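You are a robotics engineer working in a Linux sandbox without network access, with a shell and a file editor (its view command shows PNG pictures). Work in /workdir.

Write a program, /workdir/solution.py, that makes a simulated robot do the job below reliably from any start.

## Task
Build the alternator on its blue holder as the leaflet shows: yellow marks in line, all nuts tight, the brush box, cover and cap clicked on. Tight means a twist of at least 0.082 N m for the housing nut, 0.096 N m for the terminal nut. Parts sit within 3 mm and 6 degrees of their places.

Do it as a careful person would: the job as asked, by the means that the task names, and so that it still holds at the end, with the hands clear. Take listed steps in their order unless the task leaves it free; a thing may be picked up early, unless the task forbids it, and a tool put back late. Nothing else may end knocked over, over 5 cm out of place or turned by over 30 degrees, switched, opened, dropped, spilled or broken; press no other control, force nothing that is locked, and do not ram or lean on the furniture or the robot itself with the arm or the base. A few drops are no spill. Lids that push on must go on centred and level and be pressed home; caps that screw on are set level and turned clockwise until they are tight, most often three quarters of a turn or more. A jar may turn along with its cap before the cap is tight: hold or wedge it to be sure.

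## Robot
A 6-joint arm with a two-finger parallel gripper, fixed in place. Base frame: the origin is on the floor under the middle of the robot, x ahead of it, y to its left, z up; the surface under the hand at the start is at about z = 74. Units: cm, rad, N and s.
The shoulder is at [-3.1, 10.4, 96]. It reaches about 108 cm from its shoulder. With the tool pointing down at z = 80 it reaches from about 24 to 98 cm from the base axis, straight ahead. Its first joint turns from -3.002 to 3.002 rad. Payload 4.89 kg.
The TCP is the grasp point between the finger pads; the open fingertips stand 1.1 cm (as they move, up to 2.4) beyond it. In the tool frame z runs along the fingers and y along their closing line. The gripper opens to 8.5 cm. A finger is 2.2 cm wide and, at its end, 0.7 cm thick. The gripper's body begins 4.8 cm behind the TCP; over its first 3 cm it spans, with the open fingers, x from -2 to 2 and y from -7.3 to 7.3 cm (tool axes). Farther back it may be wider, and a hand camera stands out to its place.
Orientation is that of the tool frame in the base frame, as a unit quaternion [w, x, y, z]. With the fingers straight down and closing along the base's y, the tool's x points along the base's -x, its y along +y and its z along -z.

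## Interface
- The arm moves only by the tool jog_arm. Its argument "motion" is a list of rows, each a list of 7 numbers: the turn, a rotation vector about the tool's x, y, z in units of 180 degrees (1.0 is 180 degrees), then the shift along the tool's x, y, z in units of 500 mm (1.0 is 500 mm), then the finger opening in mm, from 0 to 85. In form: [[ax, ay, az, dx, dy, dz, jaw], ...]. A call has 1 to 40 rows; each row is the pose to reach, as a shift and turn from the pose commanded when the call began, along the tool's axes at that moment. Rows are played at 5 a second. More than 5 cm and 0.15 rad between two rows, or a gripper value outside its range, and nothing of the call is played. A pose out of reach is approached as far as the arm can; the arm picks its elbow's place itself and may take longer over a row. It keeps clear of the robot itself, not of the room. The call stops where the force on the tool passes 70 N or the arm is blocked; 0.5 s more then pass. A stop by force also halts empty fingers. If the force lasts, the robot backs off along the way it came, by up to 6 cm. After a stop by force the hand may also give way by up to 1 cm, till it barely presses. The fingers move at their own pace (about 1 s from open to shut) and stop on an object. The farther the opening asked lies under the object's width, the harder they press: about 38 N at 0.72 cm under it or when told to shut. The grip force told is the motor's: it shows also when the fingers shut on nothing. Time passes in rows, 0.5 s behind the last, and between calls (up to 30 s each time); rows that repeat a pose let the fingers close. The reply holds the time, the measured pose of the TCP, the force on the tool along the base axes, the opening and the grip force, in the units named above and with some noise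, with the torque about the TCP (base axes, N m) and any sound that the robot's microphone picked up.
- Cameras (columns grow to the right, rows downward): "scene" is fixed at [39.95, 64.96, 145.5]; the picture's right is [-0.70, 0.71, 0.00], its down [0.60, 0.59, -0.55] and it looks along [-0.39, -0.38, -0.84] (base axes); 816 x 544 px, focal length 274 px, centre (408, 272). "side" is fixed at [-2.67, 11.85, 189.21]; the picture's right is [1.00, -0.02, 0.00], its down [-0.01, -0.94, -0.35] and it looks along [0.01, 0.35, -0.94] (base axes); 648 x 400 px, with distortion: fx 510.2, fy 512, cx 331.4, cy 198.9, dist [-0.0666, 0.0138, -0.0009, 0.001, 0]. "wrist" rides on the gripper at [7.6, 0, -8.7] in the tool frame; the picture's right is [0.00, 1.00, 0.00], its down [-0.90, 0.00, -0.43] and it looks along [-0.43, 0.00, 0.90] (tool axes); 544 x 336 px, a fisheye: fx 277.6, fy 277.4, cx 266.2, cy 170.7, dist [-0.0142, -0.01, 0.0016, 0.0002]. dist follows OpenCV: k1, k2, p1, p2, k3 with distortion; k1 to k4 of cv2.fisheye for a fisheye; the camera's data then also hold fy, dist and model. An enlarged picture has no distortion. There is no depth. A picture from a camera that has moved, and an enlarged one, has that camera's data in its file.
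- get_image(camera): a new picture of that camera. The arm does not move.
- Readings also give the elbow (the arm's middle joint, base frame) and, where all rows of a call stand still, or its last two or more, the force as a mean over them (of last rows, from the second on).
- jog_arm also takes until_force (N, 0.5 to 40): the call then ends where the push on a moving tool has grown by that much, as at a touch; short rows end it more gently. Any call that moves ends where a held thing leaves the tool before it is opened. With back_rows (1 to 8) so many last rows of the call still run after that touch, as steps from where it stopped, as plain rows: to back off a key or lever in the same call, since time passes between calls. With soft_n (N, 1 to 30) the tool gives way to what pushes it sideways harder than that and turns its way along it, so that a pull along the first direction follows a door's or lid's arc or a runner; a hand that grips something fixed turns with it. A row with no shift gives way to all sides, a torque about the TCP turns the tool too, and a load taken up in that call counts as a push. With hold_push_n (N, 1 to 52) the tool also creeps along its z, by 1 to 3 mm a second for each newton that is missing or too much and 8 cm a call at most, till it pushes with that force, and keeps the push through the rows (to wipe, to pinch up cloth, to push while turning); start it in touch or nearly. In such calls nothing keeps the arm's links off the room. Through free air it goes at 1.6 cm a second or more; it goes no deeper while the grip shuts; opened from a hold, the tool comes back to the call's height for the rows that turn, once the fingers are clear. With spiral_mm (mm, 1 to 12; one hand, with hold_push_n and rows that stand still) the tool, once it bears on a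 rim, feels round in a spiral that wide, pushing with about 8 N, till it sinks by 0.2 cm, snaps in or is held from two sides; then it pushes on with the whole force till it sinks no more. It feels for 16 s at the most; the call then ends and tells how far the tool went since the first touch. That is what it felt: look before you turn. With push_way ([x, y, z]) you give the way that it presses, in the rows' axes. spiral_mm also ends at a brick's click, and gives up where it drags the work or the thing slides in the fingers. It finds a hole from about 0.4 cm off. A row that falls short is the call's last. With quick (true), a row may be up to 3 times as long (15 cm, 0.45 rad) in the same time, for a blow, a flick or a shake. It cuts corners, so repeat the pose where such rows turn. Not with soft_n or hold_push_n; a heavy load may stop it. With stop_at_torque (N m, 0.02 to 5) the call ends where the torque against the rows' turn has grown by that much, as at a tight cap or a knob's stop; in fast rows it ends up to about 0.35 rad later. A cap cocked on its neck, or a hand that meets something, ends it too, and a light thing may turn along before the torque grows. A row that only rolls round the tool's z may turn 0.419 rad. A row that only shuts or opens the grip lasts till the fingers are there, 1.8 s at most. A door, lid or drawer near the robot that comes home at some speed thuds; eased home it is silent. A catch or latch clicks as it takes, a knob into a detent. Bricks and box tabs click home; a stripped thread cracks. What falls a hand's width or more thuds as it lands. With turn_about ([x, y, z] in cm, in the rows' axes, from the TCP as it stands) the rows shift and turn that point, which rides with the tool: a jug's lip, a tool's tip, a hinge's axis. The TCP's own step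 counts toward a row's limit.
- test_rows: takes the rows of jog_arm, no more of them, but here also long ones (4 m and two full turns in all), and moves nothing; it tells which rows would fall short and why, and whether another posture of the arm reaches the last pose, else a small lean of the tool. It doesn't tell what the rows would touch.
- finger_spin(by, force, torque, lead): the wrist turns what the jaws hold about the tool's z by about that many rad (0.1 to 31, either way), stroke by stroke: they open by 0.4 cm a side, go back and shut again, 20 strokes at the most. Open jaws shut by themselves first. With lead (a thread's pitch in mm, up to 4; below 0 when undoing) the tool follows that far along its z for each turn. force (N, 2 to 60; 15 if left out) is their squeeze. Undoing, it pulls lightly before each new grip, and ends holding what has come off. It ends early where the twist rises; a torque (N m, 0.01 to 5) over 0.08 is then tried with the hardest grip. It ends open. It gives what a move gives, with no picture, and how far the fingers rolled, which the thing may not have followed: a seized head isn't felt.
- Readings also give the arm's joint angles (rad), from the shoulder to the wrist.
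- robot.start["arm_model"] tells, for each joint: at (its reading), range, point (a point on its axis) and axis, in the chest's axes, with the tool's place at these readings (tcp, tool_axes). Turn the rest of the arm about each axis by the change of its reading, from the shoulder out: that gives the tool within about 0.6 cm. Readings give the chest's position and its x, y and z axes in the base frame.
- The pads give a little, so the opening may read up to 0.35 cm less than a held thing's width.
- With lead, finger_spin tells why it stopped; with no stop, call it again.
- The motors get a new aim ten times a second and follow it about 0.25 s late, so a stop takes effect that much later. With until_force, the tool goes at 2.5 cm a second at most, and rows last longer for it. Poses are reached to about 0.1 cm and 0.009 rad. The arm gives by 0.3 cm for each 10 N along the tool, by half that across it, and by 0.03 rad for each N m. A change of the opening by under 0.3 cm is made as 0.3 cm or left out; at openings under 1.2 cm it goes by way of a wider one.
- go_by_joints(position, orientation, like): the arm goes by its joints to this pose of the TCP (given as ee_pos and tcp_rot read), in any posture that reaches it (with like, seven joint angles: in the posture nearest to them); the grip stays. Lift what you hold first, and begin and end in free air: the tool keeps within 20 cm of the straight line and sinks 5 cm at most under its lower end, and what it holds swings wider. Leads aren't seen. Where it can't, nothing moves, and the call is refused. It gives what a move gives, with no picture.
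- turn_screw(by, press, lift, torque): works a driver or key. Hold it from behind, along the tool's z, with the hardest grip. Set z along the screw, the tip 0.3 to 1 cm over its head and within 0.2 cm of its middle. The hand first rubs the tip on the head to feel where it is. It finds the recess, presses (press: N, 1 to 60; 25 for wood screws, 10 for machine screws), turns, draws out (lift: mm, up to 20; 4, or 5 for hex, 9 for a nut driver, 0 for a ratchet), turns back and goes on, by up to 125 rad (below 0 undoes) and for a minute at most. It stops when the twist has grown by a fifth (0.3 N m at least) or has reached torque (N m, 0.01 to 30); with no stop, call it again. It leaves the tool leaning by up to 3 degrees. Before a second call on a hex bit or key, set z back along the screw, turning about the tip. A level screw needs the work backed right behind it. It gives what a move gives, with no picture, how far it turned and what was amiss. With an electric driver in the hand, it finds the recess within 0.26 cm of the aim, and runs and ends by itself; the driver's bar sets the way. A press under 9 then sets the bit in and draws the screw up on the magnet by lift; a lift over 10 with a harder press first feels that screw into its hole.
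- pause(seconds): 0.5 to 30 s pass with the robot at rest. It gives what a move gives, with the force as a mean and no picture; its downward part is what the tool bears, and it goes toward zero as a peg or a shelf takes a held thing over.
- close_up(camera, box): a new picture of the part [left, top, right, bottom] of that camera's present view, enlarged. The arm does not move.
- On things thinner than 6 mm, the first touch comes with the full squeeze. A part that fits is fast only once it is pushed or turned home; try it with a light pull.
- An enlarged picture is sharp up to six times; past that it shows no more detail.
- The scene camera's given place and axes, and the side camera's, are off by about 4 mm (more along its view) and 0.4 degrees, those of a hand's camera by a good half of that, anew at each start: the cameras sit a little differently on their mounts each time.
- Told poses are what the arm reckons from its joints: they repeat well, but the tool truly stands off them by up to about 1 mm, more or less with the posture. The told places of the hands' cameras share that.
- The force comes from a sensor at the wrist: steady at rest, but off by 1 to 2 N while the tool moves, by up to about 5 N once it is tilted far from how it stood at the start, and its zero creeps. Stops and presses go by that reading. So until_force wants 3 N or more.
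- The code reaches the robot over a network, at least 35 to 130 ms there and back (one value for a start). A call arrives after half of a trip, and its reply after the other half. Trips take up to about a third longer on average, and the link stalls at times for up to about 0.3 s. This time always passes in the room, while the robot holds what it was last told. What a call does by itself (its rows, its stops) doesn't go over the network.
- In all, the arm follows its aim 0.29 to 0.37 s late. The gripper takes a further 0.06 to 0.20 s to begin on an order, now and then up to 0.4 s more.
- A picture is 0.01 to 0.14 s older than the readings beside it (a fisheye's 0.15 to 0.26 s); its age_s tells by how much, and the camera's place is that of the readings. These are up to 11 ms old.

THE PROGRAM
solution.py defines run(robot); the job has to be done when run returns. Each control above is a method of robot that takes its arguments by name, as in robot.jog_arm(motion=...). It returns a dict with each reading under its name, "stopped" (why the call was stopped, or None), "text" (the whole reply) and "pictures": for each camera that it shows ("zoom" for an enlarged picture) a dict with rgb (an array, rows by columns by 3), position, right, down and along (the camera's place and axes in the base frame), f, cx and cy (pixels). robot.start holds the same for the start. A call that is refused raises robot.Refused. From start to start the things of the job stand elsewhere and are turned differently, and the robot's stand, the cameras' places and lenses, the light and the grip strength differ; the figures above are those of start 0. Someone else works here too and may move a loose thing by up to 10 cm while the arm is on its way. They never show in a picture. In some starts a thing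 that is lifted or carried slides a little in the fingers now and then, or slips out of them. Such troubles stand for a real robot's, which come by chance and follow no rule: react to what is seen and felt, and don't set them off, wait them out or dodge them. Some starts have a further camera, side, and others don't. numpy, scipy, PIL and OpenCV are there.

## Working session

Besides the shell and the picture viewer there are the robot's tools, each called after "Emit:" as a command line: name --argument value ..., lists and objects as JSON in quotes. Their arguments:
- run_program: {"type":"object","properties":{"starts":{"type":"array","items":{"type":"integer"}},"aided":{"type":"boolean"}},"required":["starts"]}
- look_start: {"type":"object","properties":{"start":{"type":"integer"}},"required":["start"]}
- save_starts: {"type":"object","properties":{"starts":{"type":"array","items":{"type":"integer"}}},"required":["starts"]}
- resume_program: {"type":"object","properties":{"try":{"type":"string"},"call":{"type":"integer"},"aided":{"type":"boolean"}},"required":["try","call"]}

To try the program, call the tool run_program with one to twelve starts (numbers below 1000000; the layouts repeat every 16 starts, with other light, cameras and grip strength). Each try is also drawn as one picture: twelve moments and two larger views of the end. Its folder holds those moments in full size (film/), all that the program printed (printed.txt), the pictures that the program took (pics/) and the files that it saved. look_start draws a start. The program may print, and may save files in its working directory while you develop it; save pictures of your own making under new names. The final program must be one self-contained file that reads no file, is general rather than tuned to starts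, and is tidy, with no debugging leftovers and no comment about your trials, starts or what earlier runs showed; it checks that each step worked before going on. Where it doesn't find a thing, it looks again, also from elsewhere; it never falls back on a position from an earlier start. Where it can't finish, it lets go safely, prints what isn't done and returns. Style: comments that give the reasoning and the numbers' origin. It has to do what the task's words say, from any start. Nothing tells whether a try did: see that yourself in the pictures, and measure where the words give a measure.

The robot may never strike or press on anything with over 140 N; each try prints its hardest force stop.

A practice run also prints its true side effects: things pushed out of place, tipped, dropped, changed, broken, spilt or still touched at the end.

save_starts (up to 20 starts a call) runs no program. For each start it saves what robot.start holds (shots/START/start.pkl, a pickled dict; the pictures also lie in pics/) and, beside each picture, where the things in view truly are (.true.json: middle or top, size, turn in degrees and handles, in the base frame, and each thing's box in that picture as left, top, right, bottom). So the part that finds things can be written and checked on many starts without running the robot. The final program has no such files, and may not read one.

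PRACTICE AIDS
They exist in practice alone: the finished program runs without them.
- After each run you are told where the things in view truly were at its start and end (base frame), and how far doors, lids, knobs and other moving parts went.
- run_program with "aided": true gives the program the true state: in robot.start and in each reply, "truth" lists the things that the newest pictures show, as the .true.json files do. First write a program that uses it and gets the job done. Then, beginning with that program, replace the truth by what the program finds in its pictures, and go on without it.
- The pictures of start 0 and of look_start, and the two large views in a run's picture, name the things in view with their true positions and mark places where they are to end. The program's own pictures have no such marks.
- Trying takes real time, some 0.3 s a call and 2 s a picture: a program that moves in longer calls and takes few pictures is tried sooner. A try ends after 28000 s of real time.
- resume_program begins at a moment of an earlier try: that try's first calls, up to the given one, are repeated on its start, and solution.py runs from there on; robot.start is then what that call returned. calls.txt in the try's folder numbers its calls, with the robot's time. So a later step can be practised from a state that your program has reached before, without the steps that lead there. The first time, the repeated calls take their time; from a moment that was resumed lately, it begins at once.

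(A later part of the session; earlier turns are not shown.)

```bash
cd /workdir; cat src/e_part.py; cat src/g_hand.py
```

```text
# ------------------------------------------------------------------------------------------
# The parts: where the fingers take them and where they belong
# ------------------------------------------------------------------------------------------

class Grip:
    """Where the fingers take a part: its width there, their tips' height, and the hand's yaws."""

    def __init__(self, width, tips, yaws=(0.0,), at=(0, 0), spare=1.2):
        self.width, self.tips, self.yaws, self.at, self.spare = width, tips, yaws, at, spare

    def hand(self, yaw, lean=0.0):
        """The hand in the part's frame.  It leans about the closing line, so the pads stay flat on the part."""
        tips = hand_pose((*self.at, self.tips + 0.4 * abs(math.sin(lean))), yaw) @ Pose(R=turn([0, lean, 0]))
        # When leaning, the tips' low corner comes 0.4 cm from the part's middle, or it would miss a flat part.
        return tips @ Pose((0.7 * np.sign(lean), 0, -tip_reach(self.width)))


TERMINAL_WAY = math.atan2(TERMINAL[1], TERMINAL[0])
SQUARE = every(PI / 2)                      # between the four studs
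PAST_TERMINAL = every(PI, TERMINAL_WAY)     # the hand's narrow side towards the terminal stud

# The first grip is the one to build with; the others serve to fetch a part from an awkward place.
GRIPS = {
    "drive end housing": [Grip(4.5, 0.65, SQUARE, spare=1.0), Grip(0.56, 7.0, every(PI / 6), STUDS[0]),
                          Grip(0.56, 7.0, every(PI / 6), STUDS[2])],
    "large bearing": [Grip(3.5, 0.45)],
    # Too wide to span.  Its weight prises the fingers off its wall unless they reach far down the core.
    "stator": [Grip(1.25, 1.15, every(PI), (0, 4.36), spare=1.4)],
    "rotor": [Grip(1.2, 9.9, spare=2.0)],
    "small bearing": [Grip(2.8, 0.2)],
    "sleeve": [Grip(3.3, 0.2)],
    "slip ring housing": [Grip(2.9, 3.7, PAST_TERMINAL), Grip(0.57, 6.5, every(PI / 12), TERMINAL, spare=1.6)],
    "housing nut": [Grip(1.19, 0.25, [PI / 2], spare=1.0), Grip(1.19, 0.65, [PI / 2], spare=0.8)],
    "regulator": [Grip(1.39, 0.25)],
    "rectifier": [Grip(1.68, 1.2, every(PI / 6), TERMINAL)],
    "brush box": [Grip(3.7, 1.0, every(PI), (0, -0.71)),
                  Grip(2.28, 0.4, np.add.outer(every(PI, PI / 2), [-0.4, -0.2, 0, 0.2, 0.4]).ravel(), spare=1.0)],
    "cover": [Grip(3.37, 3.55, PAST_TERMINAL), Grip(3.37, 3.55, every(PI / 12))],
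    "bush": [Grip(2.08, 1.65)],
    "terminal nut": [Grip(1.41, 0.45, [PI / 2], spare=1.0)],          # high, to clear the cover's boss
    "cap": [Grip(1.49, 0.4)],
}

# Where a toppled part is taken: its width there, that point in its own frame, and the hand's yaw.
# It can be stood up by the first grip only, which closes across its axis.
TOPPLED_GRIPS = {
    "rotor": [(1.2, (0, 0, 12.0), 0), (7.4, (0, 0, 6.7), 0)],
    "sleeve": [(3.3, (0, 0, 0.42), 0)],
    "housing nut": [(1.37, (0, 0, 0.55), 0), (1.11, (0, 0, 0.55), PI / 2)],
    "regulator": [(3.4, (0, 0, 0.45), 0)],
    "brush box": [(3.7, (0, -0.71, 0.85), 0)],
    "bush": [(2.08, (0, 0, 1.9), 0)],
    "terminal nut": [(1.63, (0, 0, 0.45), 0), (0.9, (0, 0, 0.45), PI / 2)],
    "cap": [(1.49, (0, 0, 0.8), 0), (1.5, (0, 0, 0.76), PI / 2)],
}

# The cover is too wide to span.  Upside down it is taken by its curved wall; on its edge, by the boss,
# which the corners of leaning fingers just reach.
FALLEN_COVER_GRIPS = {PI: Grip(0.45, 3.2, every(PI), (0, 4.97), spare=1.6),
                      PI / 2: Grip(3.37, 3.6, every(PI), (2.58, 0))}

# Where each part belongs: the height of its foot over the holder's, its place, how it may be
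# turned (for round parts: the hand's yaw), and from how high above it is lowered.
SEATS = {
    "drive end housing": (3.6, (0, 0), [0.0], 3.0),
    "large bearing": (4.05, (0, 0), SQUARE, 2.0),
    "stator": (5.55, (0, 0), SQUARE, 8.5),
    "rotor": (1.05, (0, 0), SQUARE, 9.0),
    "small bearing": (10.5, (0, 0), SQUARE, 5.0),
    "sleeve": (10.55, (0, 0), SQUARE, 5.0),
    "slip ring housing": (8.47, (0, 0), [0.0], 7.0),
    "housing nut": (12.02, STUDS[0], None, 3.0),
    "regulator": (12.03, REGULATOR_AT, every(PI), 1.8),
    "rectifier": (12.03, (0, 0), [0.0], 8.2),
    "brush box": (13.1, (0, 0), [0.0], 2.6),
    "cover": (12.03, (0, 0), [0.0], 4.2),
    "bush": (14.0, TERMINAL, PAST_TERMINAL, 6.2),
    "terminal nut": (16.3, TERMINAL, None, 4.0),
    "cap": (17.48, TERMINAL, PAST_TERMINAL, 3.0),
}


class Part:
    def __init__(self, name, pose=None):
        self.name, self.pose = name, pose
        self.shape = SHAPES[name]
        self.built = False
        self.stud, self.tight = None, False     # of a nut
        self.lost = False                       # whether it had to be searched for, and so may lie any way up
        self.score = 0.0                        # how well its outline fitted at the last close look
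        self.missed = []                        # places where a close look did not find it, or no grip would do
        self.bumped = []                        # poses of the hand in which the fingers did not get it

    def refuted(self):
        """A place that has failed twice is not the part's, whatever it seems."""
        return [p for p in self.missed if sum(norm(p - q) < 1.5 for q in self.missed) > 1]

    def bumps(self, hand):
        """How often the hand has failed in about that pose, or in the one turned by half a turn."""
        return sum(norm(hand.p - old.p) < 0.7 and abs(np.diag(hand.R.T @ old.R)).min() > 0.96 for old in self.bumped)

    def grips(self):
        if not self.shape.tilt:
            return GRIPS[self.name]
        if self.name == "cover":
            return [FALLEN_COVER_GRIPS[self.shape.tilt]]
        places = [(width, self.shape.rest.out(point), yaw) for width, point, yaw in TOPPLED_GRIPS[self.name]]
        return [Grip(width, max(0.15, z - 1.0), every(PI, yaw), (x, y), spare=min(1.6, WIDE_OPEN - width))
                for width, (x, y, z), yaw in places]

    def tipped(self):
        """Its shape once the hand has tipped it towards upright."""
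        return self.shape.tilt and self.shape.halfway or SHAPES[self.name]

    def in_the_way(self, grip, points):
        """Whether the part's own studs, or its wide body if it lies on its side, would meet those points of the hand."""
        own = SHAPES[self.name].columns(Pose())
        if self.shape.tilt:
            return self.shape.tilt < PI and gap(self.shape.rest.into(points), own[own[:, 2] > 2]) < 0.2
        return gap(points, own[(own[:, 3] > grip.tips + 3) & (np.linalg.norm(own[:, :2] - grip.at, axis=1) > 1)]) < 0.4

    def columns(self):
        return self.shape.columns(self.pose)

    def footprint(self, margin):
        """Circles round it.  The taller it is, the farther its image spreads in slanting views."""
        columns = self.columns()
        return np.c_[columns[:, :2], columns[:, 2] + margin + 0.15 * np.minimum(columns[:, 3] - self.pose.p[2], 5)]

    def alike(self):
        """All the poses in which it stands just the same."""
        return [self.pose @ Pose.level((0, 0, 0), a) for a in every(self.shape.period or PI / 12)]

    def stand_ins(self):
        """Level poses about the middle of a small part that lies awkwardly, each with what speaks against it.

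        Upright fingers can pinch it as if it lay so; best low down, and along the line about which it tilts."""
        if self.shape.period or self.shape.size > 2.5:
            return []
        half = self.shape.height / 2
        return [(Pose.level(self.pose.out([0, 0, half]) + (up - half) * UP, a),
                 1.5 * up + 2 * abs(self.pose.R[:, 2] @ heading(a + PI / 2)))
                for up in (0.0, 0.15, 0.3, 0.45) for a in every(PI / 18)]


# ------------------------------------------------------------------------------------------
# Handling: taking a part, carrying it and setting it down
# ------------------------------------------------------------------------------------------

LEANS = (0.0, 0.2, -0.2, 0.4, -0.4, 0.6, -0.6, 0.8, -0.8, 0.95)
RAKE = 3.5      # so far from a wall, the fingers fit round a part


class Gone(Trouble):
    """The part is not where it was."""


class Stuck(Gone):
    """There is no room for the fingers round the part."""


class Choice:
    """One way to take a part, and the hand's path from there if it has to be stood up."""

    def __init__(self, pose, grip, in_part, lean):
        self.pose = self.frame = pose       # the part's own pose, and the one for which the hand is set
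        self.grip, self.lean = grip, lean
        self.hand, self.over = pose @ in_part, pose @ in_part.raised(1.5)
        self.wide = round(grip.width + grip.spare, 1)
        self.tipping = []


class Handler(Scout):
    def __init__(self, robot):
        super().__init__(robot)
        self.grip = self.in_camera = self.bias = self.held_support = None

    def look_at(self, part, pose, margin):
        return self.eye.look(pose.out(part.shape.middle), part.shape.size + margin)

    def finished(self):
        """The room that the alternator will take up."""
        return np.vstack([SHAPES[name].columns(self.holder.pose.raised(SEATS[name][0]))
                          for name in ("drive end housing", "slip ring housing", "cover")])

    def room(self, hand, points, columns):
        """How near hand and arm come to anything at a pose; below zero if the arm cannot take it."""
        arm = self.arm
        # With its wrist nearer than 33 cm, the arm comes close to the robot's body.
        cramped = max(0.0, 33 - arm.polar(hand.out([0, 0, -24.2]))[0])
        points = hand.out(points)
        if not arm.reaches(hand) or cramped > 4 or points[:, 2].min() < self.bench + 0.05:
            return -1.0
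        links = arm.links(hand)
        return min(gap(points, columns), gap(links, columns), links[:, 2].min() - self.bench - 1.0,
                   1.3 - 0.2 * cramped)

    def tipping(self, part, choice, columns):
        """The path on which the hand stands a toppled part up, and the room along it."""
        shape, then = part.shape, part.tipped()
        in_part = (choice.pose @ shape.rest).inverse() @ choice.hand
        points = hand_points(choice.wide, 1.5)
        clear = np.where(points[:, 2] < -2, 1.0, 0.15)      # of the bench, for knuckles and fingertips
        options = [(-1.0, [])]
        # The heavy rotor should pivot on its foot; where there is no room for that, the foot is dragged.
        for drag in (0.0, 0.5, 1.0):
            path = []
            for tilt in np.linspace(shape.tilt, then.tilt, 2 + int((shape.tilt - then.tilt) / 0.09))[1:]:
                hand = choice.pose @ shape.leaning(tilt) @ in_part
                rise = max(0.25, (self.bench + clear - hand.out(points)[:, 2]).max())
                path.append(hand.shifted(drag * (choice.hand.p - hand.p) * [1, 1, 0] + rise * UP))
            stands = then.columns(path[-1] @ (then.rest @ in_part).inverse())
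            # A small part falls by the last rise when it is let go; after more than 1.3 cm it might tumble.
            if rise < 1.3 and gap(np.c_[stands[:, :2], np.full(len(stands), self.bench)], columns) > 0.7:
                options.append((min(self.room(hand, points, columns) for hand in path[::-3]) - 0.2 * drag, path))
        return max(options, key=lambda option: option[0])

    def choices(self, part, seats=None, columns=None):
        """The ways to take a part, best first.  With seats: only those, from above, that can build it in."""
        arm, shape, perched, found = self.arm, part.shape, self.perched(part), []
        if seats and shape.tilt:
            return []
        columns = self.columns(part) if columns is None else columns
        loose = np.vstack([np.zeros((0, 4))] + [other.columns() for other in self.loose(part)])
        grips = part.grips()
        for grip in grips[:1] if seats else grips:
            for yaw, lean in itertools.product(grip.yaws, LEANS[:1] if seats else LEANS):
                in_part, points = grip.hand(yaw, lean), hand_points(round(grip.width + grip.spare, 1))
                body = in_part.out(points[points[:, 2] < -2])       # knuckles and camera must clear the bench
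                if part.in_the_way(grip, in_part.out(points)) or body[:, 2].min() < 1.5:
                    continue
                if perched:     # then other things may also be in the way of the fingers' closing
                    points = np.vstack([points, hand_points(grip.width)])
                if seats and not any(arm.reaches(seat @ in_part) and gap((seat @ in_part).out(points), loose) > 0.5
                                     for seat in seats):
                    continue
                stand_ins = part.stand_ins() if perched and not seats and not lean else []
                for pose, flaw in [(pose, None) for pose in part.alike()] + stand_ins:
                    choice = Choice(pose, grip, in_part, lean)
                    if flaw is not None:
                        choice.pose = part.pose
                    room = self.room(choice.hand, points, columns) if arm.reaches(choice.hand.raised(8)) else -1.0
                    bumps = part.bumps(choice.hand)
                    if room > (0.45 if seats else 0.1) and bumps < 2:
                        merit = room - 1.2 * abs(lean) - (flaw or 0.0)
                        # A hand that leans towards a toppled part's top leans the other way once that stands.
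                        after = abs(shape.tilt - part.tipped().tilt - lean * math.cos(yaw))
                        tips = shape.tilt and grip is grips[0] and after < 1.3 and not perched
                        further, path = self.tipping(part, choice, columns) if tips else (0, [])
                        if further > 0.1:
                            merit, choice.tipping = 3.0 + min(room, further) - 1.2 * max(abs(lean), after), path
                        merit -= bumps + 0.1 * abs(arm.roll(choice.hand) - arm.roll(arm.tool))
                        found.append((merit, choice))
        return [choice for _, choice in sorted(found, key=lambda entry: -entry[0])]

    def choose(self, part, seats):
        """The best way that the arm can get to, with the path to where the hand begins to feel its way in."""
        ways = self.choices(part, seats)
        # The best ways are much alike.  Where the robot is in its own way for them, a sample of the rest is tried.
        for choice in ways[:4] if seats else ways[:10] + ways[10::1 + len(ways) // 20]:
            stage = self.drawn_back(choice.over, choice.wide)
            self.arm.jaw = choice.wide
            path = self.plan(stage, then=[choice.hand] + choice.tipping)
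            if path:
                return choice, path
        return None, None

    def inspect(self, part, hand=None):
        """Measures a loose part closely, if possible with the hand turned as it will be to take it."""
        arm, shape, foot = self.arm, part.shape, part.pose.p * [1, 1, 0] + self.bench * UP
        arm.jaw = WIDE_OPEN
        # Seen from nearly straight above, an error in height does not shift the part.
        distance = 3.5 + 1.2 * shape.size + shape.height - shape.middle[2]
        hands = [hand, arm.rolled(hand.p, math.copysign(2.7, arm.roll(hand)), hand.R[:, 2])] if hand else []
        r, bearing = arm.polar(foot)
        outwards = turn(-0.7 * ramp(r, 75, 100) * heading(bearing + PI / 2)) @ -UP
        middle = part.pose.out(shape.middle)
        goals = [self.drawn_back(Pose(middle, hand.R) @ Pose((-aside, 0, -distance)))
                 for hand in hands + [arm.rolled(middle, roll, outwards) for roll in (1.3, -1.3)]
                 for aside in (6.5 - 0.5 * shape.size, 1.0, -2.0)]
        if not self.go_to_any(sorted(goals, key=lambda goal: norm(goal.p - middle) > distance + 14)):
            raise GiveUp(f"the arm cannot get to the {part.name}")
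        arm.rest()
        views = [self.look_at(part, part.pose, 1.5)]
        score, pose = find(shape, views, foot, 1.5)
        note("look", part, pose, views[0], score)  #D
        # Upright, a small part's outline fits by 0.9 or more; the rotor's, with its claws, by about 0.65.
        if part.name in TOPPLED and (part.lost or shape.tilt or score < (0.56 if part.name == "rotor" else 0.75)):
            # A second view, from a little aside, tells how it lies.
            if self.go_to_any([self.drawn_back(arm.aim @ Pose((0, aside, 0))) for aside in (4.5, -4.5)]):
                arm.rest()
                views.append(self.look_at(part, part.pose, 1.5))
            score, pose, shape = max(((*find(shape, views, foot, 1.5), shape) for shape in postures(part.name)),
                                     key=lambda entry: entry[0])
            note(f"look2_{shape.tilt:.1f}", type("P", (), dict(name=part.name, shape=shape)), pose, views[-1], score)  #D
        if score < (0.42 if part.name == "rotor" else 0.5):
            part.missed.append(part.pose.p)
            raise Gone(f"the {part.name} is not where it was")
        part.shape, part.pose, part.score = shape, pose, score

    def take(self, part, seats=None):
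        """Takes a part up, and turns it upright if it has toppled.  Returns the way it did, if there was one."""
        arm = self.arm
        choice, path = self.choose(part, seats)
        perched = self.perched(part)    # then it has just been measured from two sides
        # One that was lost, and seems out of the fingers' reach, may only have been misjudged from afar.
        for _ in range(2 * bool((choice or part.lost) and not perched)):
            self.inspect(part, choice and choice.hand)
            choice, path = self.choose(part, seats)
            if not choice or not seats or abs(arm.roll(choice.hand) - arm.roll(arm.tool)) < 0.6:
                break
        if not choice:
            return None
        grip, hand, stage = choice.grip, choice.hand, path[-1]
        arm.follow(path)
        if not (arm.feel(choice.over, 6.0, 0.5) if choice.lean else True) or not arm.feel(hand, 6.0, 0.45):
            part.bumped.append(hand)
            arm.move(stage, 1.0)
            raise Trouble(f"the fingers touched something at the {part.name}")
        arm.fingers(grip.width - HARD_GRIP)
        say("gripped", part.name, arm.opening, arm.force, arm.tool.p - hand.p, "lean", choice.lean)  #D
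        # The pads give a little; on nothing, the fingers would shut by all that was asked.
        if not -0.4 < arm.opening - grip.width < 0.25 + abs(choice.lean):
            part.bumped.append(hand)
            arm.fingers(max(choice.wide, arm.opening + 0.6))
            arm.move(stage, 1.5)
            raise Trouble(f"the fingers did not get the {part.name}")
        view = self.look_at(part, choice.pose, 0.6)
        slack = (0.04, 0.2, part.shape.on_bench[2] / 2, 0.005, 0.005, 0.05)     # the fingers have centred it
        pose = fit(part.shape, choice.pose, [view], slack, axes=arm.tool.R)
        note("grip", part, pose, view, support(part.shape, pose, view), arm.tool.inverse() @ choice.pose, arm.tool.inverse() @ pose)  #D
        hangs = part.name == "rotor" and part.shape.tilt and grip.width < 2 and not choice.tipping
        if choice.tipping or hangs:
            part.shape, pose = part.tipped(), pose @ part.shape.rest @ part.tipped().rest.inverse()
        # Left free, the fit settles a hair beside the true pose.  It will do the same in later pictures.
        seen = fit_held(part.shape, pose, view)
        self.held, self.grip, self.bias = part, grip, seen.inverse() @ pose
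        self.note_hold(seen, view)
        if hangs:
            self.let_hang()
        elif perched:
            # It may be cocked on a stud or in a bore, so it is levelled as it begins to rise.
            half = part.shape.height / 2
            foot = choice.frame.out(half * UP) + (0.8 + part.shape.size * pose.tilt / 2 - half) * UP
            level = Pose.level(foot, choice.frame.yaw)
            arm.follow(arm.line(arm.aim, level @ choice.frame.inverse() @ hand, 0.3, 0.04))
            underside = (arm.aim @ self.in_hand).out(part.shape.underside())
            arm.move(arm.aim.raised(lift_needed(underside, self.columns())), 1.0)
        else:
            arm.follow(choice.tipping or arm.line(arm.aim, choice.over, 0.6) + arm.line(choice.over, stage, 1.5))
        if not self.holding():
            raise Trouble(f"the {part.name} did not come along")
        return choice

    def let_hang(self):
        """Lifted by its end, the heavy rotor swings down between the pads.  Measures how it then hangs."""
        arm, shape = self.arm, self.held.shape
        pivot = Pose(self.in_hand.out(TOPPLED_GRIPS["rotor"][0][1]))
        arm.move(arm.aim.raised(shape.height), 0.6)
        arm.rest()
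        view = self.eye.look(arm.tool.p - 4 * UP, 10.0)
        swings = [arm.tool @ pivot @ Pose(R=turn([0, a, 0])) @ pivot.inverse() @ self.in_hand
                  for a in np.arange(-2.2, 2.2, 0.06)]
        _, pose = best_of(shape, [fit_held(shape, pose, view) for pose in swings], [view])
        note("hang", self.held, pose, view, support(shape, pose, view))  #D
        self.bias = Pose()
        self.note_hold(pose, view)

    def holding(self):
        return self.held and self.arm.opening > self.grip.width - 0.5

    def note_hold(self, seen, view):
        self.in_hand, self.in_camera = self.arm.tool.inverse() @ seen @ self.bias, view.camera.inverse() @ seen
        self.held_support = support(self.held.shape, seen, view)

    def check_hand(self):
        """Looks whether the held part has slid, and measures it anew.  Tells whether it had."""
        view = self.look_at(self.held, self.arm.tool @ self.in_hand, 1.0)
        old = view.camera @ self.in_camera
        score, pose = find_held(self.held.shape, old, view, self.held_support)
        note("hand", self.held, pose, view, score, view.tool.inverse() @ old, view.tool.inverse() @ pose)  #D
        if score < 0.6 * self.held_support:
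            raise Trouble(f"the {self.held.name} no longer sits as it did in the fingers")
        self.note_hold(pose, view)
        return pose is not old

    def hand_for(self, seat):
        return seat @ self.in_hand.inverse()

    def depth(self, seat):
        """How far the held part still stands over a seat."""
        return (self.arm.tool @ self.in_hand).p[2] - seat.p[2]

    def let_go(self, spare=None):
        self.held.pose, self.held = self.arm.tool @ self.in_hand, None
        self.arm.fingers(self.grip.width + (spare or self.grip.spare))

    def withdraw(self):
        """Straight up, clear of everything.  At either end of the arm's reach, also towards the middle of it."""
        arm = self.arm
        if not arm.play(arm.line(arm.aim, self.drawn_back(arm.aim.raised(1.5), arm.jaw), 1.5)):
            r, bearing = arm.polar(arm.aim.p)
            way = math.copysign(6.0, 60 - r) * heading(bearing) if arm.short else 0
            say("withdraw short", arm.short, arm.stopped, r)  #D
            arm.move(self.drawn_back(arm.aim.shifted(way), arm.jaw), 1.5)

    def free_places(self, part):
        """Level poses on the bench within easy reach, with room all round, the nearest first."""
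        arm = self.arm
        columns = np.vstack([self.columns(part), self.finished()])
        r, bearing = np.transpose([arm.polar(spot) for spot in self.spots])
        # The robot's mast is behind it.  The place from which the part was taken has not served.
        spots = self.spots[(r > 42) & (r < 80) & (abs(bearing) < 2.1) & (cdist(self.spots, [part.pose.p])[:, 0] > 5)]
        room = (cdist(spots[:, :2], columns[:, :2]) - columns[:, 2]).min(1) - min(part.shape.size, 6.0)
        here = arm.tool @ self.in_hand
        for k in np.argsort(0.05 * np.linalg.norm(spots - here.p, axis=1) - np.minimum(room, 6.0))[:6]:
            swing = arm.polar(spots[k])[1] - arm.polar(here.p)[1]
            for extra in (0.0, 0.8, -0.8, 1.6, -1.6):
                yield Pose.level([*spots[k, :2], self.bench], here.yaw + swing + extra)

    def stand(self, place=None):
        """Lowers the held part on to the bench beneath it and lets go.  Tells whether it got there."""
        arm, part, here = self.arm, self.held, self.arm.tool @ self.in_hand
        place = place or Pose.level([*here.p[:2], self.bench], here.yaw)
        arm.rest()
        with contextlib.suppress(Trouble):
            self.check_hand()
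        hand = self.hand_for(place)
        if arm.feel(hand.raised(1.6), 6.0, 0.5):
            arm.feel(hand.raised(-0.5), 4.0, 0.2)
        say("set down", part.name, place.p, self.depth(place))  #D
        if self.depth(place) > 1.4:
            arm.move(arm.aim.raised(3.0), 1.0)
            return False
        self.let_go()
        part.pose = Pose.level([*part.pose.p[:2], self.bench], part.pose.yaw)
        self.withdraw()
        return True

    def set_down(self, seats=None):
        """Sets the held part down in a free place where it can be stood up, or taken for those seats."""
        part = self.held
        for place in self.free_places(part):
            hand, part.pose = self.hand_for(place), place
            if self.room(hand.raised(1.0), hand_points(round(self.arm.opening + 1.5, 1)), self.columns()) < 0.5:
                continue
            if part.shape.tilt and not any(choice.tipping for choice in self.choices(part)):
                continue
            if seats and not part.shape.tilt and not self.choices(part, seats):
                continue
            if self.go_to_any([hand.raised(3.0)]) and self.stand(place):
                return
        raise GiveUp(f"there is no place to set the {part.name} down")

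    def shift(self, part, seats):
        """Stands a toppled part up, or brings a part from an awkward place to a free one."""
        choice = self.take(part)
        if not choice:
            raise Stuck(f"the fingers cannot get at what seems to be the {part.name}")
        if not (choice.tipping and self.stand()):
            self.set_down(seats)

    def rakes(self, part):
        """The shift that brings a part farthest into the open, and the hands that can give it, best first."""
        arm, columns, own, found = self.arm, self.columns(part), part.columns(), []
        walls, top = columns[columns[:, 3] > part.pose.p[2] + 0.3], own[own[:, 3] > own[:, 3].max() - 0.1]
        way = max(map(heading, every(PI / 12)), key=lambda way: sum(
            (cdist(own[:, :2] + far * way[:2], walls[:, :2]) - walls[:, 2]).min() for far in (0.5, 1.5, RAKE)))
        # A touch ahead of its middle may tip the part over, but leaves the hand more room.
        for ahead, yaw, lean, axis in itertools.product((0.0, 0.6), every(PI / 8), LEANS, np.eye(3)[:2]):
            at = top[:, :2].mean(0) + ahead * top[:, 2].max() * way[:2]
            hand = hand_pose([*at, top[:, 3].max()], yaw) @ Pose(R=turn(lean * axis))
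            # Leaning fingers touch with the low edge of their ends, which are 2.2 by 1.4 cm together.
            hand = hand @ Pose([*(1.1, 0.7) * np.sign(hand.R[2, :2].round(3)), -tip_reach(0)])
            room = self.room(hand, hand_points(0.0), columns)
            # Columns are drawn a little wide, and the hand will feel its way.
            if room > -0.3 and self.room(hand.shifted(RAKE * way), hand_points(0.0), columns) > 0.1:
                found.append((3 * min(room, 0.5) - abs(lean) - ahead - 0.05 * abs(arm.roll(hand)), hand))
        return RAKE * way, [hand for _, hand in sorted(found, key=lambda entry: -entry[0])]

    def rake(self, part):
        """Drags a small part into the open, with the shut fingers on its top.  Tells whether there was a way."""
        arm, (way, hands) = self.arm, self.rakes(part)
        arm.jaw = 0.0
        for hand in hands[:8]:
            path = self.plan(self.drawn_back(hand.raised(1.0), 0.0), then=[hand, hand.shifted(way)])
            if path:
                arm.follow(path)
                arm.rest()
                push = max(1.0, 4.0 + arm.force[2])     # a leaning hand reads some force even in free air
                if arm.feel(hand.raised(1.0), 6.0, 0.5):
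                    arm.feel(hand.raised(-0.5), 3.0, 0.15)
                    st(self, "rake touch"); say("   off", arm.tool.p - hand.p, "push", push, "way", way, "lean", math.acos(min(1, -hand.R[2, 2])))  #D
                    arm.play([arm.aim] * 6 + arm.line(arm.aim, arm.aim.shifted(way), 0.3), until_force=15.0,
                             hold_push_n=float(push), push_way=(-arm.aim.R[2]).tolist())
                    st(self, "raked"); say("   off", arm.tool.p - hand.p, arm.stopped)  #D
                    part.pose = part.pose.shifted((arm.tool.p - hand.p) * [1, 1, 0])
                self.withdraw()
                return True
        return False
```

```bash
cd /workdir; cat src/h_job.py; grep -n "def fallen_cover" -A32 src/b_shapes.py; grep -n "TOPPLED" -B2 -A14 src/b_shapes.py | sed -n 1,80p; cat tmp/c1.py
```

```text
# ------------------------------------------------------------------------------------------
# The job
# ------------------------------------------------------------------------------------------

SEATED = 0.22           # of the 3 mm that a part may be off
CLICKS = ("brush box", "cover", "cap")
# Of the 0.105 rad that a part may be turned.  Past 0.04, the bush no longer fits between stud and cover.
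TURN_PLAY, COVER_PLAY = 0.06, 0.025
PITCH = 0.125
FLAT = PI / 3           # from one flat of a nut to the next
STUD_TIP = Shape(0.06, 0).ring(0.2, 0.0).wall(0.283, -1.2, -0.2).solid(0.283, -1.5, -0.1)
STUD_TOP, TERMINAL_TOP = 13.4, 18.47
NUT_PLAY = 0.8          # the fingers open this much wider than a nut, to pass its corners
TIGHT = {"housing nut": 0.082, "terminal nut": 0.096}       # N m, as the task asks
TWIST_MARGIN = 0.07     # a reading errs by 0.012 N m, and the thread's own friction is 0.01
SNUG = 0.09             # while the hand rolls, the reading's noise reaches 0.05


class Builder(Handler):
    def __init__(self, robot):
        super().__init__(robot)
        self.stack = None       # the frame in which the seats lie

    def part(self, name):
        """The loose part of that name that is nearest to the hand."""
        loose = [part for part in self.parts if part.name == name and not part.built]
        return min(loose, key=lambda part: norm(part.pose.p - self.arm.tool.p) if part.pose else math.inf)

    def seats(self, name, at=None):
        height, place, yaws, _ = SEATS[name]
        at = place if at is None else at
        if yaws is None:
            # A nut is set on with the hand as far back as it may roll, for a long first stroke.
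            p = self.stack.out([*at, height])
            return [Pose.level(p, hand_yaw(self.arm.rolled(p, self.sweep(at)[0])) - PI / 2)]
        return [self.stack @ Pose.level((*at, height), yaw) for yaw in yaws]

    def sweep(self, at):
        """How far the hand may roll either way at a nut."""
        way = TERMINAL - at
        if not 0.1 < norm(way) < 4.0:
            return -2.65, 2.65
        # Beside the terminal stud, only the hand's narrow side clears it, and by 30 degrees at most.
        p, yaw = self.stack.out([*at, 15.0]), self.stack.yaw + math.atan2(way[1], way[0])
        middle = min((self.arm.roll(hand_pose(p, yaw + flip)) for flip in (0, PI)), key=abs)
        return middle - FLAT / 2, middle + FLAT / 2

    def hemmed_in(self, part):
        """Whether a part stands where the alternator will, or so near that it could not be taken then."""
        finished, own, turn_of = self.finished(), part.columns(), list(SEATS).index
        near = (cdist(own[:, :2], finished[:, :2]) - own[:, 2:3] - finished[:, 2]).min()
        gone = [other for other in self.loose() if turn_of(other.name) < turn_of(part.name)]
        # The hand that puts in the first parts needs 5 cm beside the housing, below the rotor's top.
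        return near < (5.0 if SHAPES[part.name].height > 8 else 1.0) or near < 20 and not self.choices(
            part, self.seats(part.name), np.vstack([self.columns(part, *gone), finished]))

    def make_room(self):
        """Moves the parts aside that are hemmed in.  One that has toppled is first stood up."""
        for name in list(SEATS)[1:]:
            for part in 2 * [part for part in self.loose() if part.name == name]:
                try:
                    if part.pose and self.hemmed_in(part):
                        say("make room", name)  #D
                        self.move_aside(part)
                except GiveUp as reason:
                    if self.held:
                        raise
                    print(f"Left till later, as {reason}.")     # by its turn, fewer parts stand round it
                    part.missed, part.bumped = [], []

    def move_aside(self, part):
        self.persist(part, functools.partial(self.shift, part, self.seats(part.name)))

    def uncover(self, part):
        """Moves a loose neighbour away, if that gives the fingers room round a part.  Tells whether it did."""
        near = [other for other in self.loose(part) if norm(other.pose.p - part.pose.p) < 15]
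        for other in sorted(near, key=lambda other: norm(other.pose.p - part.pose.p))[:3]:
            if self.choices(part, columns=self.columns(part, other)) and self.choices(other):
                say("neighbour", part.name, other.name)  #D
                self.move_aside(other)
                return True
        return False

    def persist(self, part, step):
        """Does a step, and after a trouble sorts things out and does it again."""
        last = None
        for _ in range(9):
            try:
                if last:
                    self.recover(part, last)
                if not part.pose:
                    self.search_for(part)
                return step()
            except Trouble as trouble:
                print(f"Trying again: {trouble}.")
                last = trouble
        raise GiveUp(f"the {part.name} would not go in")

    def recover(self, part, trouble):
        arm = self.arm
        arm.rest(1.0)
        if self.holding():
            self.put_back()
        elif self.held:
            self.let_go()
            self.withdraw()
            self.search_for(part)
        else:
            arm.fingers(max(arm.jaw, arm.opening + NUT_PLAY * part.built))
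            self.withdraw()
            if isinstance(trouble, Gone) and not self.choices(part) and self.uncover(part):
                return
            # What fits worse than this may be some other thing, which must not be dragged about.
            if isinstance(trouble, Stuck) and not (part.shape.size < 3 and part.score > 0.6 and self.rake(part)):
                part.missed.append(part.pose.p)
            if isinstance(trouble, Gone) or part.pose and self.perched(part) and not part.built:
                self.search_for(part)

    def put_back(self):
        """Draws the held part off the stack, if it is there, and stands it on the bench."""
        arm = self.arm
        if norm((arm.tool.p - self.holder.pose.p)[:2]) < 7:
            height, _, _, above = SEATS[self.held.name]
            arm.move(arm.aim.raised(max(0.0, above - self.depth(self.holder.pose.raised(height)))), 1.0)
        self.set_down()

    def fetch(self, part, seats):
        """Takes a part so that it can be built in.  If need be, it is first moved or stood up."""
        for _ in range(6):
            if self.take(part, seats):
                return
            self.shift(part, seats)
        raise GiveUp(f"the fingers cannot get at the {part.name}")

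    def bring(self, part, seats):
        """Fetches a part and holds it over the handiest of its like seats."""
        arm, above = self.arm, SEATS[part.name][3]
        arm.snapped = False
        self.fetch(part, seats)
        loose = np.vstack([self.others] + [other.columns() for other in self.loose()])

        def merit(seat):
            hand = self.hand_for(seat)
            return (arm.reaches(hand), min(gap(hand.out(hand_points(round(arm.opening + 1.5, 1))), loose), 1.5)
                    - 0.1 * abs(arm.roll(hand) - arm.roll(arm.tool)))

        seat = max(seats, key=merit)
        self.go(self.hand_for(seat).raised(above + 1.0))
        arm.rest()
        self.check_hand()
        arm.move(self.hand_for(seat).raised(above), 0.5)
        return seat

    def sight(self, seat, at, height):
        """Shifts a seat by as much as the stud under the held part stands off its place."""
        tip = Pose(self.stack.out([*at, height]))
        view = self.eye.look(tip.p - 0.5 * UP, 1.5)
        seen = fit(STUD_TIP, tip, [view], (0.15, 0.15, 0.01, 0, 0, 0))
        note("stud", type("P", (), dict(name="stud", shape=STUD_TIP)), seen, view, support(STUD_TIP, seen, view), tip, seen)  #D
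        if support(STUD_TIP, seen, view) > 0.5 and norm(seen.p - tip.p) < 0.3:
            seat = seat.shifted((seen.p - tip.p) * [1, 1, 0])
        self.arm.move(self.hand_for(seat).raised(height - self.stack.into(seat.p)[2] + 0.5), 0.5)
        return seat

    def lower(self, seat, short=0.0):
        """Lowers the held part until it rests, at most `short` over the seat."""
        arm = self.arm
        arm.feel(self.hand_for(seat).raised(-0.4), 6.0, 0.3)
        st(self, "lowered", seat)  #D
        # It may have slid on the way down, and a click cannot be undone.
        with contextlib.suppress(Trouble):
            for _ in range(3):
                if self.depth(seat) < short + SEATED and self.held.name not in CLICKS or not self.check_hand():
                    break
                arm.move(self.hand_for(seat).raised(self.depth(seat) + 0.4), 0.3)
                arm.feel(self.hand_for(seat).raised(-0.4), 6.0, 0.3)
                st(self, "lowered again", seat)  #D
        if self.depth(seat) > short + SEATED:
            arm.press(10.0, spiral_mm=3)
            st(self, "spiral", seat)  #D
            arm.feel(arm.aim.raised(-self.depth(seat) - 0.4), 6.0, 0.3)
            st(self, "lowered", seat)  #D
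        if self.depth(seat) > short + SEATED:
            raise Trouble(f"the {self.held.name} stopped {self.depth(seat):.1f} cm short of its seat")

    def push(self, part, seat, force):
        """Presses on the part's middle with the shut fingers.  Tells how far it then stood over its seat."""
        arm = self.arm
        top = max(z for x, y, _, z in part.shape.bulk if x == y == 0)
        hand = Pose(seat.p + (top + tip_reach(0)) * UP, hand_pose(seat.p, hand_yaw(arm.tool)).R)
        arm.move(hand.raised(2.0), 1.0)
        arm.fingers(0.0)
        arm.feel(hand.raised(-0.4), 4.0, 0.2)
        arm.press(force, 8)
        st(self, "pushed"); say("   over seat", arm.tool.p[2] - hand.p[2], arm.heard)  #D
        over = arm.tool.p[2] - hand.p[2]
        arm.move(hand.raised(2.0), 1.0)
        return over

    def measure(self, part, seat):
        """Looks at a part on the stack from two places.  Tells how well its outline then fits."""
        arm, views = self.arm, []
        self.withdraw()
        arm.jaw = WIDE_OPEN
        hand = hand_pose(seat.p + (part.shape.height + 4.5 + 1.2 * part.shape.size) * UP, hand_yaw(arm.tool))
        for back in (3, -5):
            self.go(self.drawn_back(hand.shifted(back * hand.R[:, 0])))
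            arm.rest()
            views.append(self.look_at(part, seat, 1.2))
        # A fit that begins at the seat could latch on to the wrong edges of a part that stands high or turned.
        starts = ((0.0, 0.0), (0.3, 0.0), (0.6, 0.0), (0.9, 0.0), (0.1, 0.06), (0.1, -0.06))
        poses = [fit(part.shape, seat @ Pose.level(high * UP, yaw), views, (0.1, 0.1, 0.3, 0.02, 0.02, 0.03))
                 for high, yaw in starts[:6 if part.name in CLICKS else 4]]
        scores = [mean_support(part.shape, pose, views) for pose in poses]
        best = int(np.argmax([scores[0] + 0.05] + scores[1:]))
        pose = part.pose = poses[best]
        for k, view in enumerate(views): note(f"ver{k}", part, pose, view, support(part.shape, pose, view), quiet=True)  #D
        say("CONFIRM", part.name, self.holder.pose.into(pose.p), "off", pose.p - seat.p, f"tilt {pose.tilt:.3f} yaw {wrap(pose.yaw - seat.yaw):.3f} sup", np.array(scores))  #D
        return scores[best]

    def confirm(self, part, seat):
        """Checks that a part sits within the 3 mm and 6 degrees allowed."""
        score, pose = self.measure(part, seat), part.pose
        off = pose.p - seat.p
        if score < 0.25 or norm(off[:2]) > 0.3 or abs(off[2]) > 0.33 or norm(rotvec(pose.R @ seat.R.T)) > 0.1:
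            raise Trouble(f"the {part.name} does not sit right")
        part.built = True

    def set_in(self, part, short=0.0):
        """Brings a part to rest at most `short` over its seat.  One that has fallen in by itself stays there."""
        seats, grip = self.seats(part.name), GRIPS[part.name][0]
        play = COVER_PLAY if part.name == "cover" else TURN_PLAY
        homes = [seat for seat in seats if norm((part.pose.p - seat.p)[:2]) < 0.25
                 and -0.3 < part.pose.p[2] - seat.p[2] < short + SEATED and part.pose.tilt + part.shape.tilt < 0.08
                 and (not part.shape.period or abs(wrap(part.pose.yaw - seat.yaw)) < play)]
        for seat in homes:
            if self.go_to_any([self.drawn_back(seat @ grip.hand(yaw)) for yaw in grip.yaws]):
                return seat
        seat = self.bring(part, seats)
        if part.name in ("rectifier", "bush", "cap"):
            seat = self.sight(seat, TERMINAL, TERMINAL_TOP)
        self.lower(seat, short)
        return seat

    def lay(self, part):
        """A part that goes in by its weight."""
        # The outer finger meets the housing's rim just before the stator is home.
        seat = self.set_in(part, 0.25 * (part.name == "stator"))
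        if self.held:
            self.let_go()
        self.confirm(part, seat)
        if part.name == "slip ring housing":
            # It has a millimetre of play on the studs, and carries all that follows.
            self.stack = Pose.level([*part.pose.p[:2], self.bench], part.pose.yaw)

    def sink(self, part):
        """The large bearing: the fingers meet its seat's rim 0.75 cm before it is home."""
        seat = self.set_in(part, 0.75)
        if self.held:
            self.let_go(0.6)
        if self.push(part, seat, 15.0) > SEATED:
            part.pose = seat.raised(1.0)
            raise Trouble(f"the {part.name} is cocked in its seat")
        self.confirm(part, seat)

    def click(self, part):
        """A part that snaps on.  That is for good, so the cover, which has least play, is measured before."""
        arm = self.arm
        seat = self.set_in(part, 0.5)
        if self.held and part.name != "cover":
            arm.press(20.0, 8)
            st(self, "pressed", seat)  #D
            arm.move(arm.aim.raised(0.03 * arm.force[2]))
        if self.held:
            self.let_go(0.8)
        if part.name == "cover" and not arm.snapped:
            self.measure(part, seat)
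            say("cover turned by", wrap(part.pose.yaw - seat.yaw))  #D
            if abs(wrap(part.pose.yaw - seat.yaw)) > COVER_PLAY:
                raise Trouble("the cover's hole is not centred on the terminal stud")
        for force in (35.0, 50.0):      # the cover takes about 28 N
            if not arm.snapped:
                self.push(part, seat, force)
        if not arm.snapped:
            raise Trouble(f"the {part.name} did not click")
        self.confirm(part, seat)

    def nut_hand(self, nut):
        """The hand on two of a nut's flats, rolled back as far as it may be."""
        grip = GRIPS[nut.name][0]
        hand = Pose.level(nut.pose.p, nut.pose.yaw) @ grip.hand(grip.yaws[0])
        low = self.sweep(nut.stud)[0] - 0.1
        return self.arm.rolled(hand.p, low + (self.arm.roll(hand) - low) % FLAT)

    def get_onto(self, nut):
        """Lowers the open fingers round a nut on its stud."""
        hand = self.nut_hand(nut)
        self.arm.jaw = GRIPS[nut.name][0].width + NUT_PLAY
        self.go(self.drawn_back(hand, self.arm.jaw))
        if not self.arm.feel(hand, 6.0, 0.45):
            raise Trouble(f"the fingers touched something at the {nut.name}")

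    def regrip(self, nut):
        arm, width = self.arm, GRIPS[nut.name][0].width
        if not arm.regrip(self.nut_hand(nut), width + NUT_PLAY, width - HARD_GRIP) or arm.opening < width - 0.4:
            raise Trouble(f"the fingers lost the {nut.name}")

    def turn_nut(self, nut, angle, **how):
        """One stroke, of that angle at most.  Tells whether it went all the way."""
        arm = self.arm
        start = arm.roll(arm.tool)
        through = arm.stroke(min(angle, self.sweep(nut.stud)[1] - arm.roll(arm.aim)), **how)
        z = nut.pose.p[2] - PITCH * (arm.roll(arm.tool) - start) / (2 * PI)
        nut.pose = Pose.level([*nut.pose.p[:2], max(z, self.bench + SEATS[nut.name][0])], hand_yaw(arm.tool) - PI / 2)
        say(f"  stroke {arm.roll(arm.tool) - start:.2f} z {z - self.bench:.3f} w {arm.opening} F", arm.force, "T", arm.torque[2], arm.stopped[:40], arm.heard)  #D
        return through

    def start_nut(self, nut, stud):
        """Sets a nut on a stud and gives it a first turn, with a light push so that the thread takes."""
        top = TERMINAL_TOP if nut.name == "terminal nut" else STUD_TOP
        seat = self.sight(self.bring(nut, self.seats(nut.name, stud)), stud, top)
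        # It slips over the stud's point and rests on the thread, 0.65 cm below the tip.
        self.lower(seat, top - 0.6 - SEATS[nut.name][0])
        nut.pose, nut.stud, nut.built, self.held = seat.raised(self.depth(seat)), stud, True, None
        self.turn_nut(nut, 2 * PI, hold_push_n=4.0)

    def run_down(self, nut):
        """Turns a nut until it bears on its seat."""
        arm, floor = self.arm, self.bench + SEATS[nut.name][0]
        if norm(arm.tool.p - self.nut_hand(nut).p) > 0.6:
            self.get_onto(nut)
        low, high = self.sweep(nut.stud)
        turns, bears = (nut.pose.p[2] - floor) / PITCH + 2, False
        for _ in range(math.ceil(turns * 2 * PI / (high - low))):
            self.regrip(nut)
            bears = not self.turn_nut(nut, 2 * PI, stop_at_torque=SNUG) and nut.pose.p[2] < floor + 0.2
            if bears:
                break
        if not self.leave_nut(nut) or not bears:
            raise Trouble(f"the {nut.name} is not down yet")

    def leave_nut(self, nut):
        """Lets go of a nut and measures it.  Tells whether it is down on its seat."""
        axis, floor = nut.pose.p[:2], self.bench + SEATS[nut.name][0]
        self.arm.fingers(GRIPS[nut.name][0].width + NUT_PLAY)
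        self.measure(nut, nut.pose)
        # The stud, as the nut was set on it, tells the axis better than these pictures do.
        nut.pose = Pose.level([*axis, max(floor, nut.pose.p[2] - 0.04)], nut.pose.yaw)
        return nut.pose.p[2] < floor + SEATED

    def tighten(self, nut):
        """Turns a nut on in small steps, until it stands the twist that makes it tight.  Tells how far it went."""
        arm, width, wanted = self.arm, GRIPS[nut.name][0].width, TIGHT[nut.name] + TWIST_MARGIN
        self.get_onto(nut)
        zero = 0.0
        for _ in range(3):
            arm.rest()
            zero += arm.torque[2] / 3
        arm.fingers(width - HARD_GRIP)
        twists, turned = [0.0], 0.0
        while turned < 2 * PI:
            if arm.roll(arm.aim) > self.sweep(nut.stud)[1] - 0.05:
                self.regrip(nut)
            # On a nut that stands fast the twist grows by up to 0.8 N m a radian, so no step overshoots.
            step = max(0.05, 1.2 * (wanted - twists[-1]))
            self.turn_nut(nut, step)
            twists.append(arm.torque[2] - zero)
            turned += step
            # Where the flats have prised the fingers this far apart, they are about to slip over the corners.
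            if min(twists[-2:]) > wanted or arm.opening > 1.1 * width and twists[-1] > wanted - TWIST_MARGIN / 2:
                say("tight", nut.name, zero, np.array(twists), turned)  #D
                nut.tight = True
                break
        if not self.leave_nut(nut) or not nut.tight:
            nut.tight = False
            raise Trouble(f"the {nut.name} is not tight yet")
        return turned

    def fasten(self, name, studs):
        """All the nuts of a kind are run down before any is made tight."""
        nuts = []
        for stud in studs:
            nut = self.part(name)
            self.persist(nut, functools.partial(self.start_nut, nut, stud))
            self.persist(nut, functools.partial(self.run_down, nut))
            nuts.append(nut)
            checkpoint(self, name)  #D
        # A nut that still goes a good way draws the housing down, and may slacken those before it.
        for _ in range(3):
            turned = [self.persist(nut, functools.partial(self.tighten, nut)) for nut in nuts]
            if max(turned[1:], default=0.0) < 0.8:
                break

    def build(self):
        try:
            self.survey()
        except Trouble as trouble:
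            print(f"Looking again: {trouble}.")
            self.withdraw()
            self.survey()
        self.stack, self.holder.built = self.holder.pose, True
        checkpoint(self, "survey")  #D
        self.make_room()
        self.assemble(SEATS)

    def assemble(self, names):
        for name in names:
            if name == "housing nut":
                self.fasten(name, [STUDS[k] for k in (0, 2, 1, 3)])     # crosswise
            elif name == "terminal nut":
                self.fasten(name, [TERMINAL])
            else:
                step = self.click if name in CLICKS else self.sink if name == "large bearing" else self.lay
                part = self.part(name)
                self.persist(part, functools.partial(step, part))
            print(f"Done: {name}.")
            checkpoint(self, name)  #D

    def undone(self):
        return [part.name + (" (not tight)" if part.built else "") for part in self.parts
                if not part.built or part.name in TIGHT and not part.tight]

    def leave(self):
        """Sets down what the hand still holds, and takes the hand clear."""
        for way in (self.put_back, self.stand):
            with contextlib.suppress(Trouble, GiveUp, self.robot.Refused):
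                if self.held:
                    way()
        with contextlib.suppress(Trouble, self.robot.Refused):
            if not self.held:
                self.arm.fingers(max(self.arm.jaw, self.arm.opening + 0.6))
            self.withdraw()
            self.arm.move(self.arm.aim.raised(5.0))


def run(robot):
    robot = Spy(robot)  #D
    builder = Builder(robot)
    try:
        builder.build()
        print("The alternator is built.")
    except (Trouble, GiveUp, robot.Refused) as reason:
        print(f"Stopped, as {reason}.  Not done: {', '.join(builder.undone())}.")
    builder.leave()
257:def fallen_cover(tilt):
258-    s = Shape(0.3, 0).ring(5.196, 3.42).ring(5.196, 0.0).ring(4.95, 0.0).wall(5.196, 0.2, 3.2)
259-    s.ring(1.683, 3.42).ring(1.683, 4.4).ring(1.5, 4.63).solid(1.683, 3.42, 4.4).solid(1.5, 4.4, 4.63)
260-    return Toppled(s.solid(5.196, 0, 3.42, bore=4.95).solid(5.196, 3.2, 3.42), tilt)
261-
262-
263-def nut_shape(flats, height, sides=False):
264-    s = Shape(0.07, PI / 3)
265-    corners = [flats / math.sqrt(3) * heading(a)[:2] for a in every(PI / 3, PI / 6)]
266-    s.lines(corners, height - 0.09)
267-    for corner in corners if sides else ():
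268-        s.line((*corner, 0.1), (*corner, height - 0.1))
269-    return s.ring(0.369, height).ring(flats / 2, 0.0).solid(flats / 2, 0, height - 0.09)
270-
271-
272-def bearing_shape(outer, seal_out, seal_in, bore, height, sides=False):
273-    s = Shape(0.15, 0)
274-    for r in (outer, seal_out, seal_in, bore):
275-        s.ring(r, height)
276-    if sides:
277-        s.spacing = 0.06
278-        s.ring(outer + 0.02, 0.06).wall(outer + 0.02, 0.15, height - 0.15).solid(outer + 0.02, 0, height - 0.06)
279-    return s.column(outer, height)
280-
281-
282-def stator_shape():
283-    s = Shape(0.35, 0)
284-    s.ring(4.99, 3.41).ring(4.99, 1.0).ring(3.836, 3.41).ring(3.836, 1.0).wall(4.99, 1.1, 3.3)
285-    s.ring(4.564, 4.34).ring(3.983, 4.34)
286-    return s.solid(4.99, 1.0, 3.41, bore=3.836).solid(4.564, 0, 4.34, bore=3.983)
287-
288-
289-def rotor_shape(sides=False):
349-
350-# How the tall and the light parts come to rest when they fall over: on two rims, on a side or upside down.
351:TOPPLED = {
352-    "rotor": [Toppled(rotor_shape(sides=True), tilt) for tilt in (1.07, PI / 2, 2.07)],
353-    "housing nut": [Toppled(nut_shape(1.19, 1.11, sides=True), PI / 2)],
354-    "sleeve": [fallen_sleeve(PI / 2), fallen_sleeve(PI)],
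355-    "regulator": [fallen_regulator(PI / 2), fallen_regulator(PI)],
356-    "brush box": [fallen_brush_box(PI / 2), fallen_brush_box(PI / 2, -1), fallen_brush_box(PI)],
357-    "cover": [fallen_cover(PI / 2), fallen_cover(PI)],
358-    "bush": [Toppled(SHAPES["bush"], 1.35), Toppled(SHAPES["bush"], PI)],
359-    "terminal nut": [Toppled(nut_shape(1.41, 0.9, sides=True), PI / 2)],
360-    "cap": [Toppled(SHAPES["cap"], PI / 2), Toppled(SHAPES["cap"], PI)],
361-}
362-
363-# On a slant a bearing's face is foreshortened, and its side tells more.
364-SLANTED = {**SHAPES, "large bearing": bearing_shape(*LARGE_BEARING, sides=True),
365-           "small bearing": bearing_shape(*SMALL_BEARING, sides=True)}
--
367-
368-def postures(name, shapes=SHAPES):
369:    return [shapes[name], *TOPPLED.get(name, ())]
370-
371-
exec(open('/workdir/tmp/o3.py').read().split('if __name__')[0])
import json
def pic(run,n):
    d=json.load(open(f'/workdir/runs/{run}/pics/{n:03d}_zoom.json')); d['rgb']=cv2.imread(f'/workdir/runs/{run}/pics/{n:03d}_zoom.png')[...,::-1].copy()
    return View(d)
foot=np.array([68.2,-29.7,74.0])
for ns in ((864,867),(880,),(901,904),(889,)):
    views=[pic('054_start162',n) for n in ns]
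    t=time.time()
    print(ns,[(round(s.tilt,2),round(r[0],2),r[1].p) for s in postures('cover') for r in [find(s,views,foot,1.5)]],round(time.time()-t,1))
for run,ns,foot in (('054_start162',(846,),[78.6,-41.3,74]),):
    views=[pic(run,n) for n in ns]
    print(ns,[(round(s.tilt,2),round(r[0],2),r[1].p) for s in postures('cover') for r in [find(s,views,np.array(foot),1.5)]])
views=[pic('054_start162',n) for n in (858,861)]
for s in postures('cover'):
    t=time.time(); f=find_anyhow(s,views,Pose.level([69,-31,90],0),2.5,(74,76)); print(s.tilt,round(f[0][0],2),f[0][1].p,f[0][1].tilt,round(time.time()-t,1))
w=W('052_start149'); part=w.part('cover')
for p in w.parts:
    if p.name not in ('cover','bush','cap','terminal nut'): p.pose=None
for shape in postures('cover')[1:]:
  for yaw in (0,1,2,3,4,5)[:1 if shape.tilt==PI else 6]:
    part.shape=shape; part.pose=Pose.level([60,25,w.bench],yaw); t=time.time()
    c=w.choices(part); print(shape.tilt,yaw,len(c),[(x.lean,len(x.tipping)) for x in c[:6]],round(time.time()-t,1))
    if c and c[0].tipping:
        ch=c[0]; end=ch.tipping[-1]; own=end@(ch.pose@shape.rest).inverse().__matmul__(ch.hand).inverse()
        part.shape=part.tipped(); part.pose=own@part.shape.rest.inverse(); print('  pose',part.pose.p,part.pose.tilt)
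        end=end.raised(w.bench-part.pose.p[2]); part.pose=part.pose.raised(w.bench-part.pose.p[2])
        back=w.drawn_back(end.raised(1.5),ch.wide); print('  withdraw in tool frame',end.into(back.p),'lean',end.R[:,2])
```

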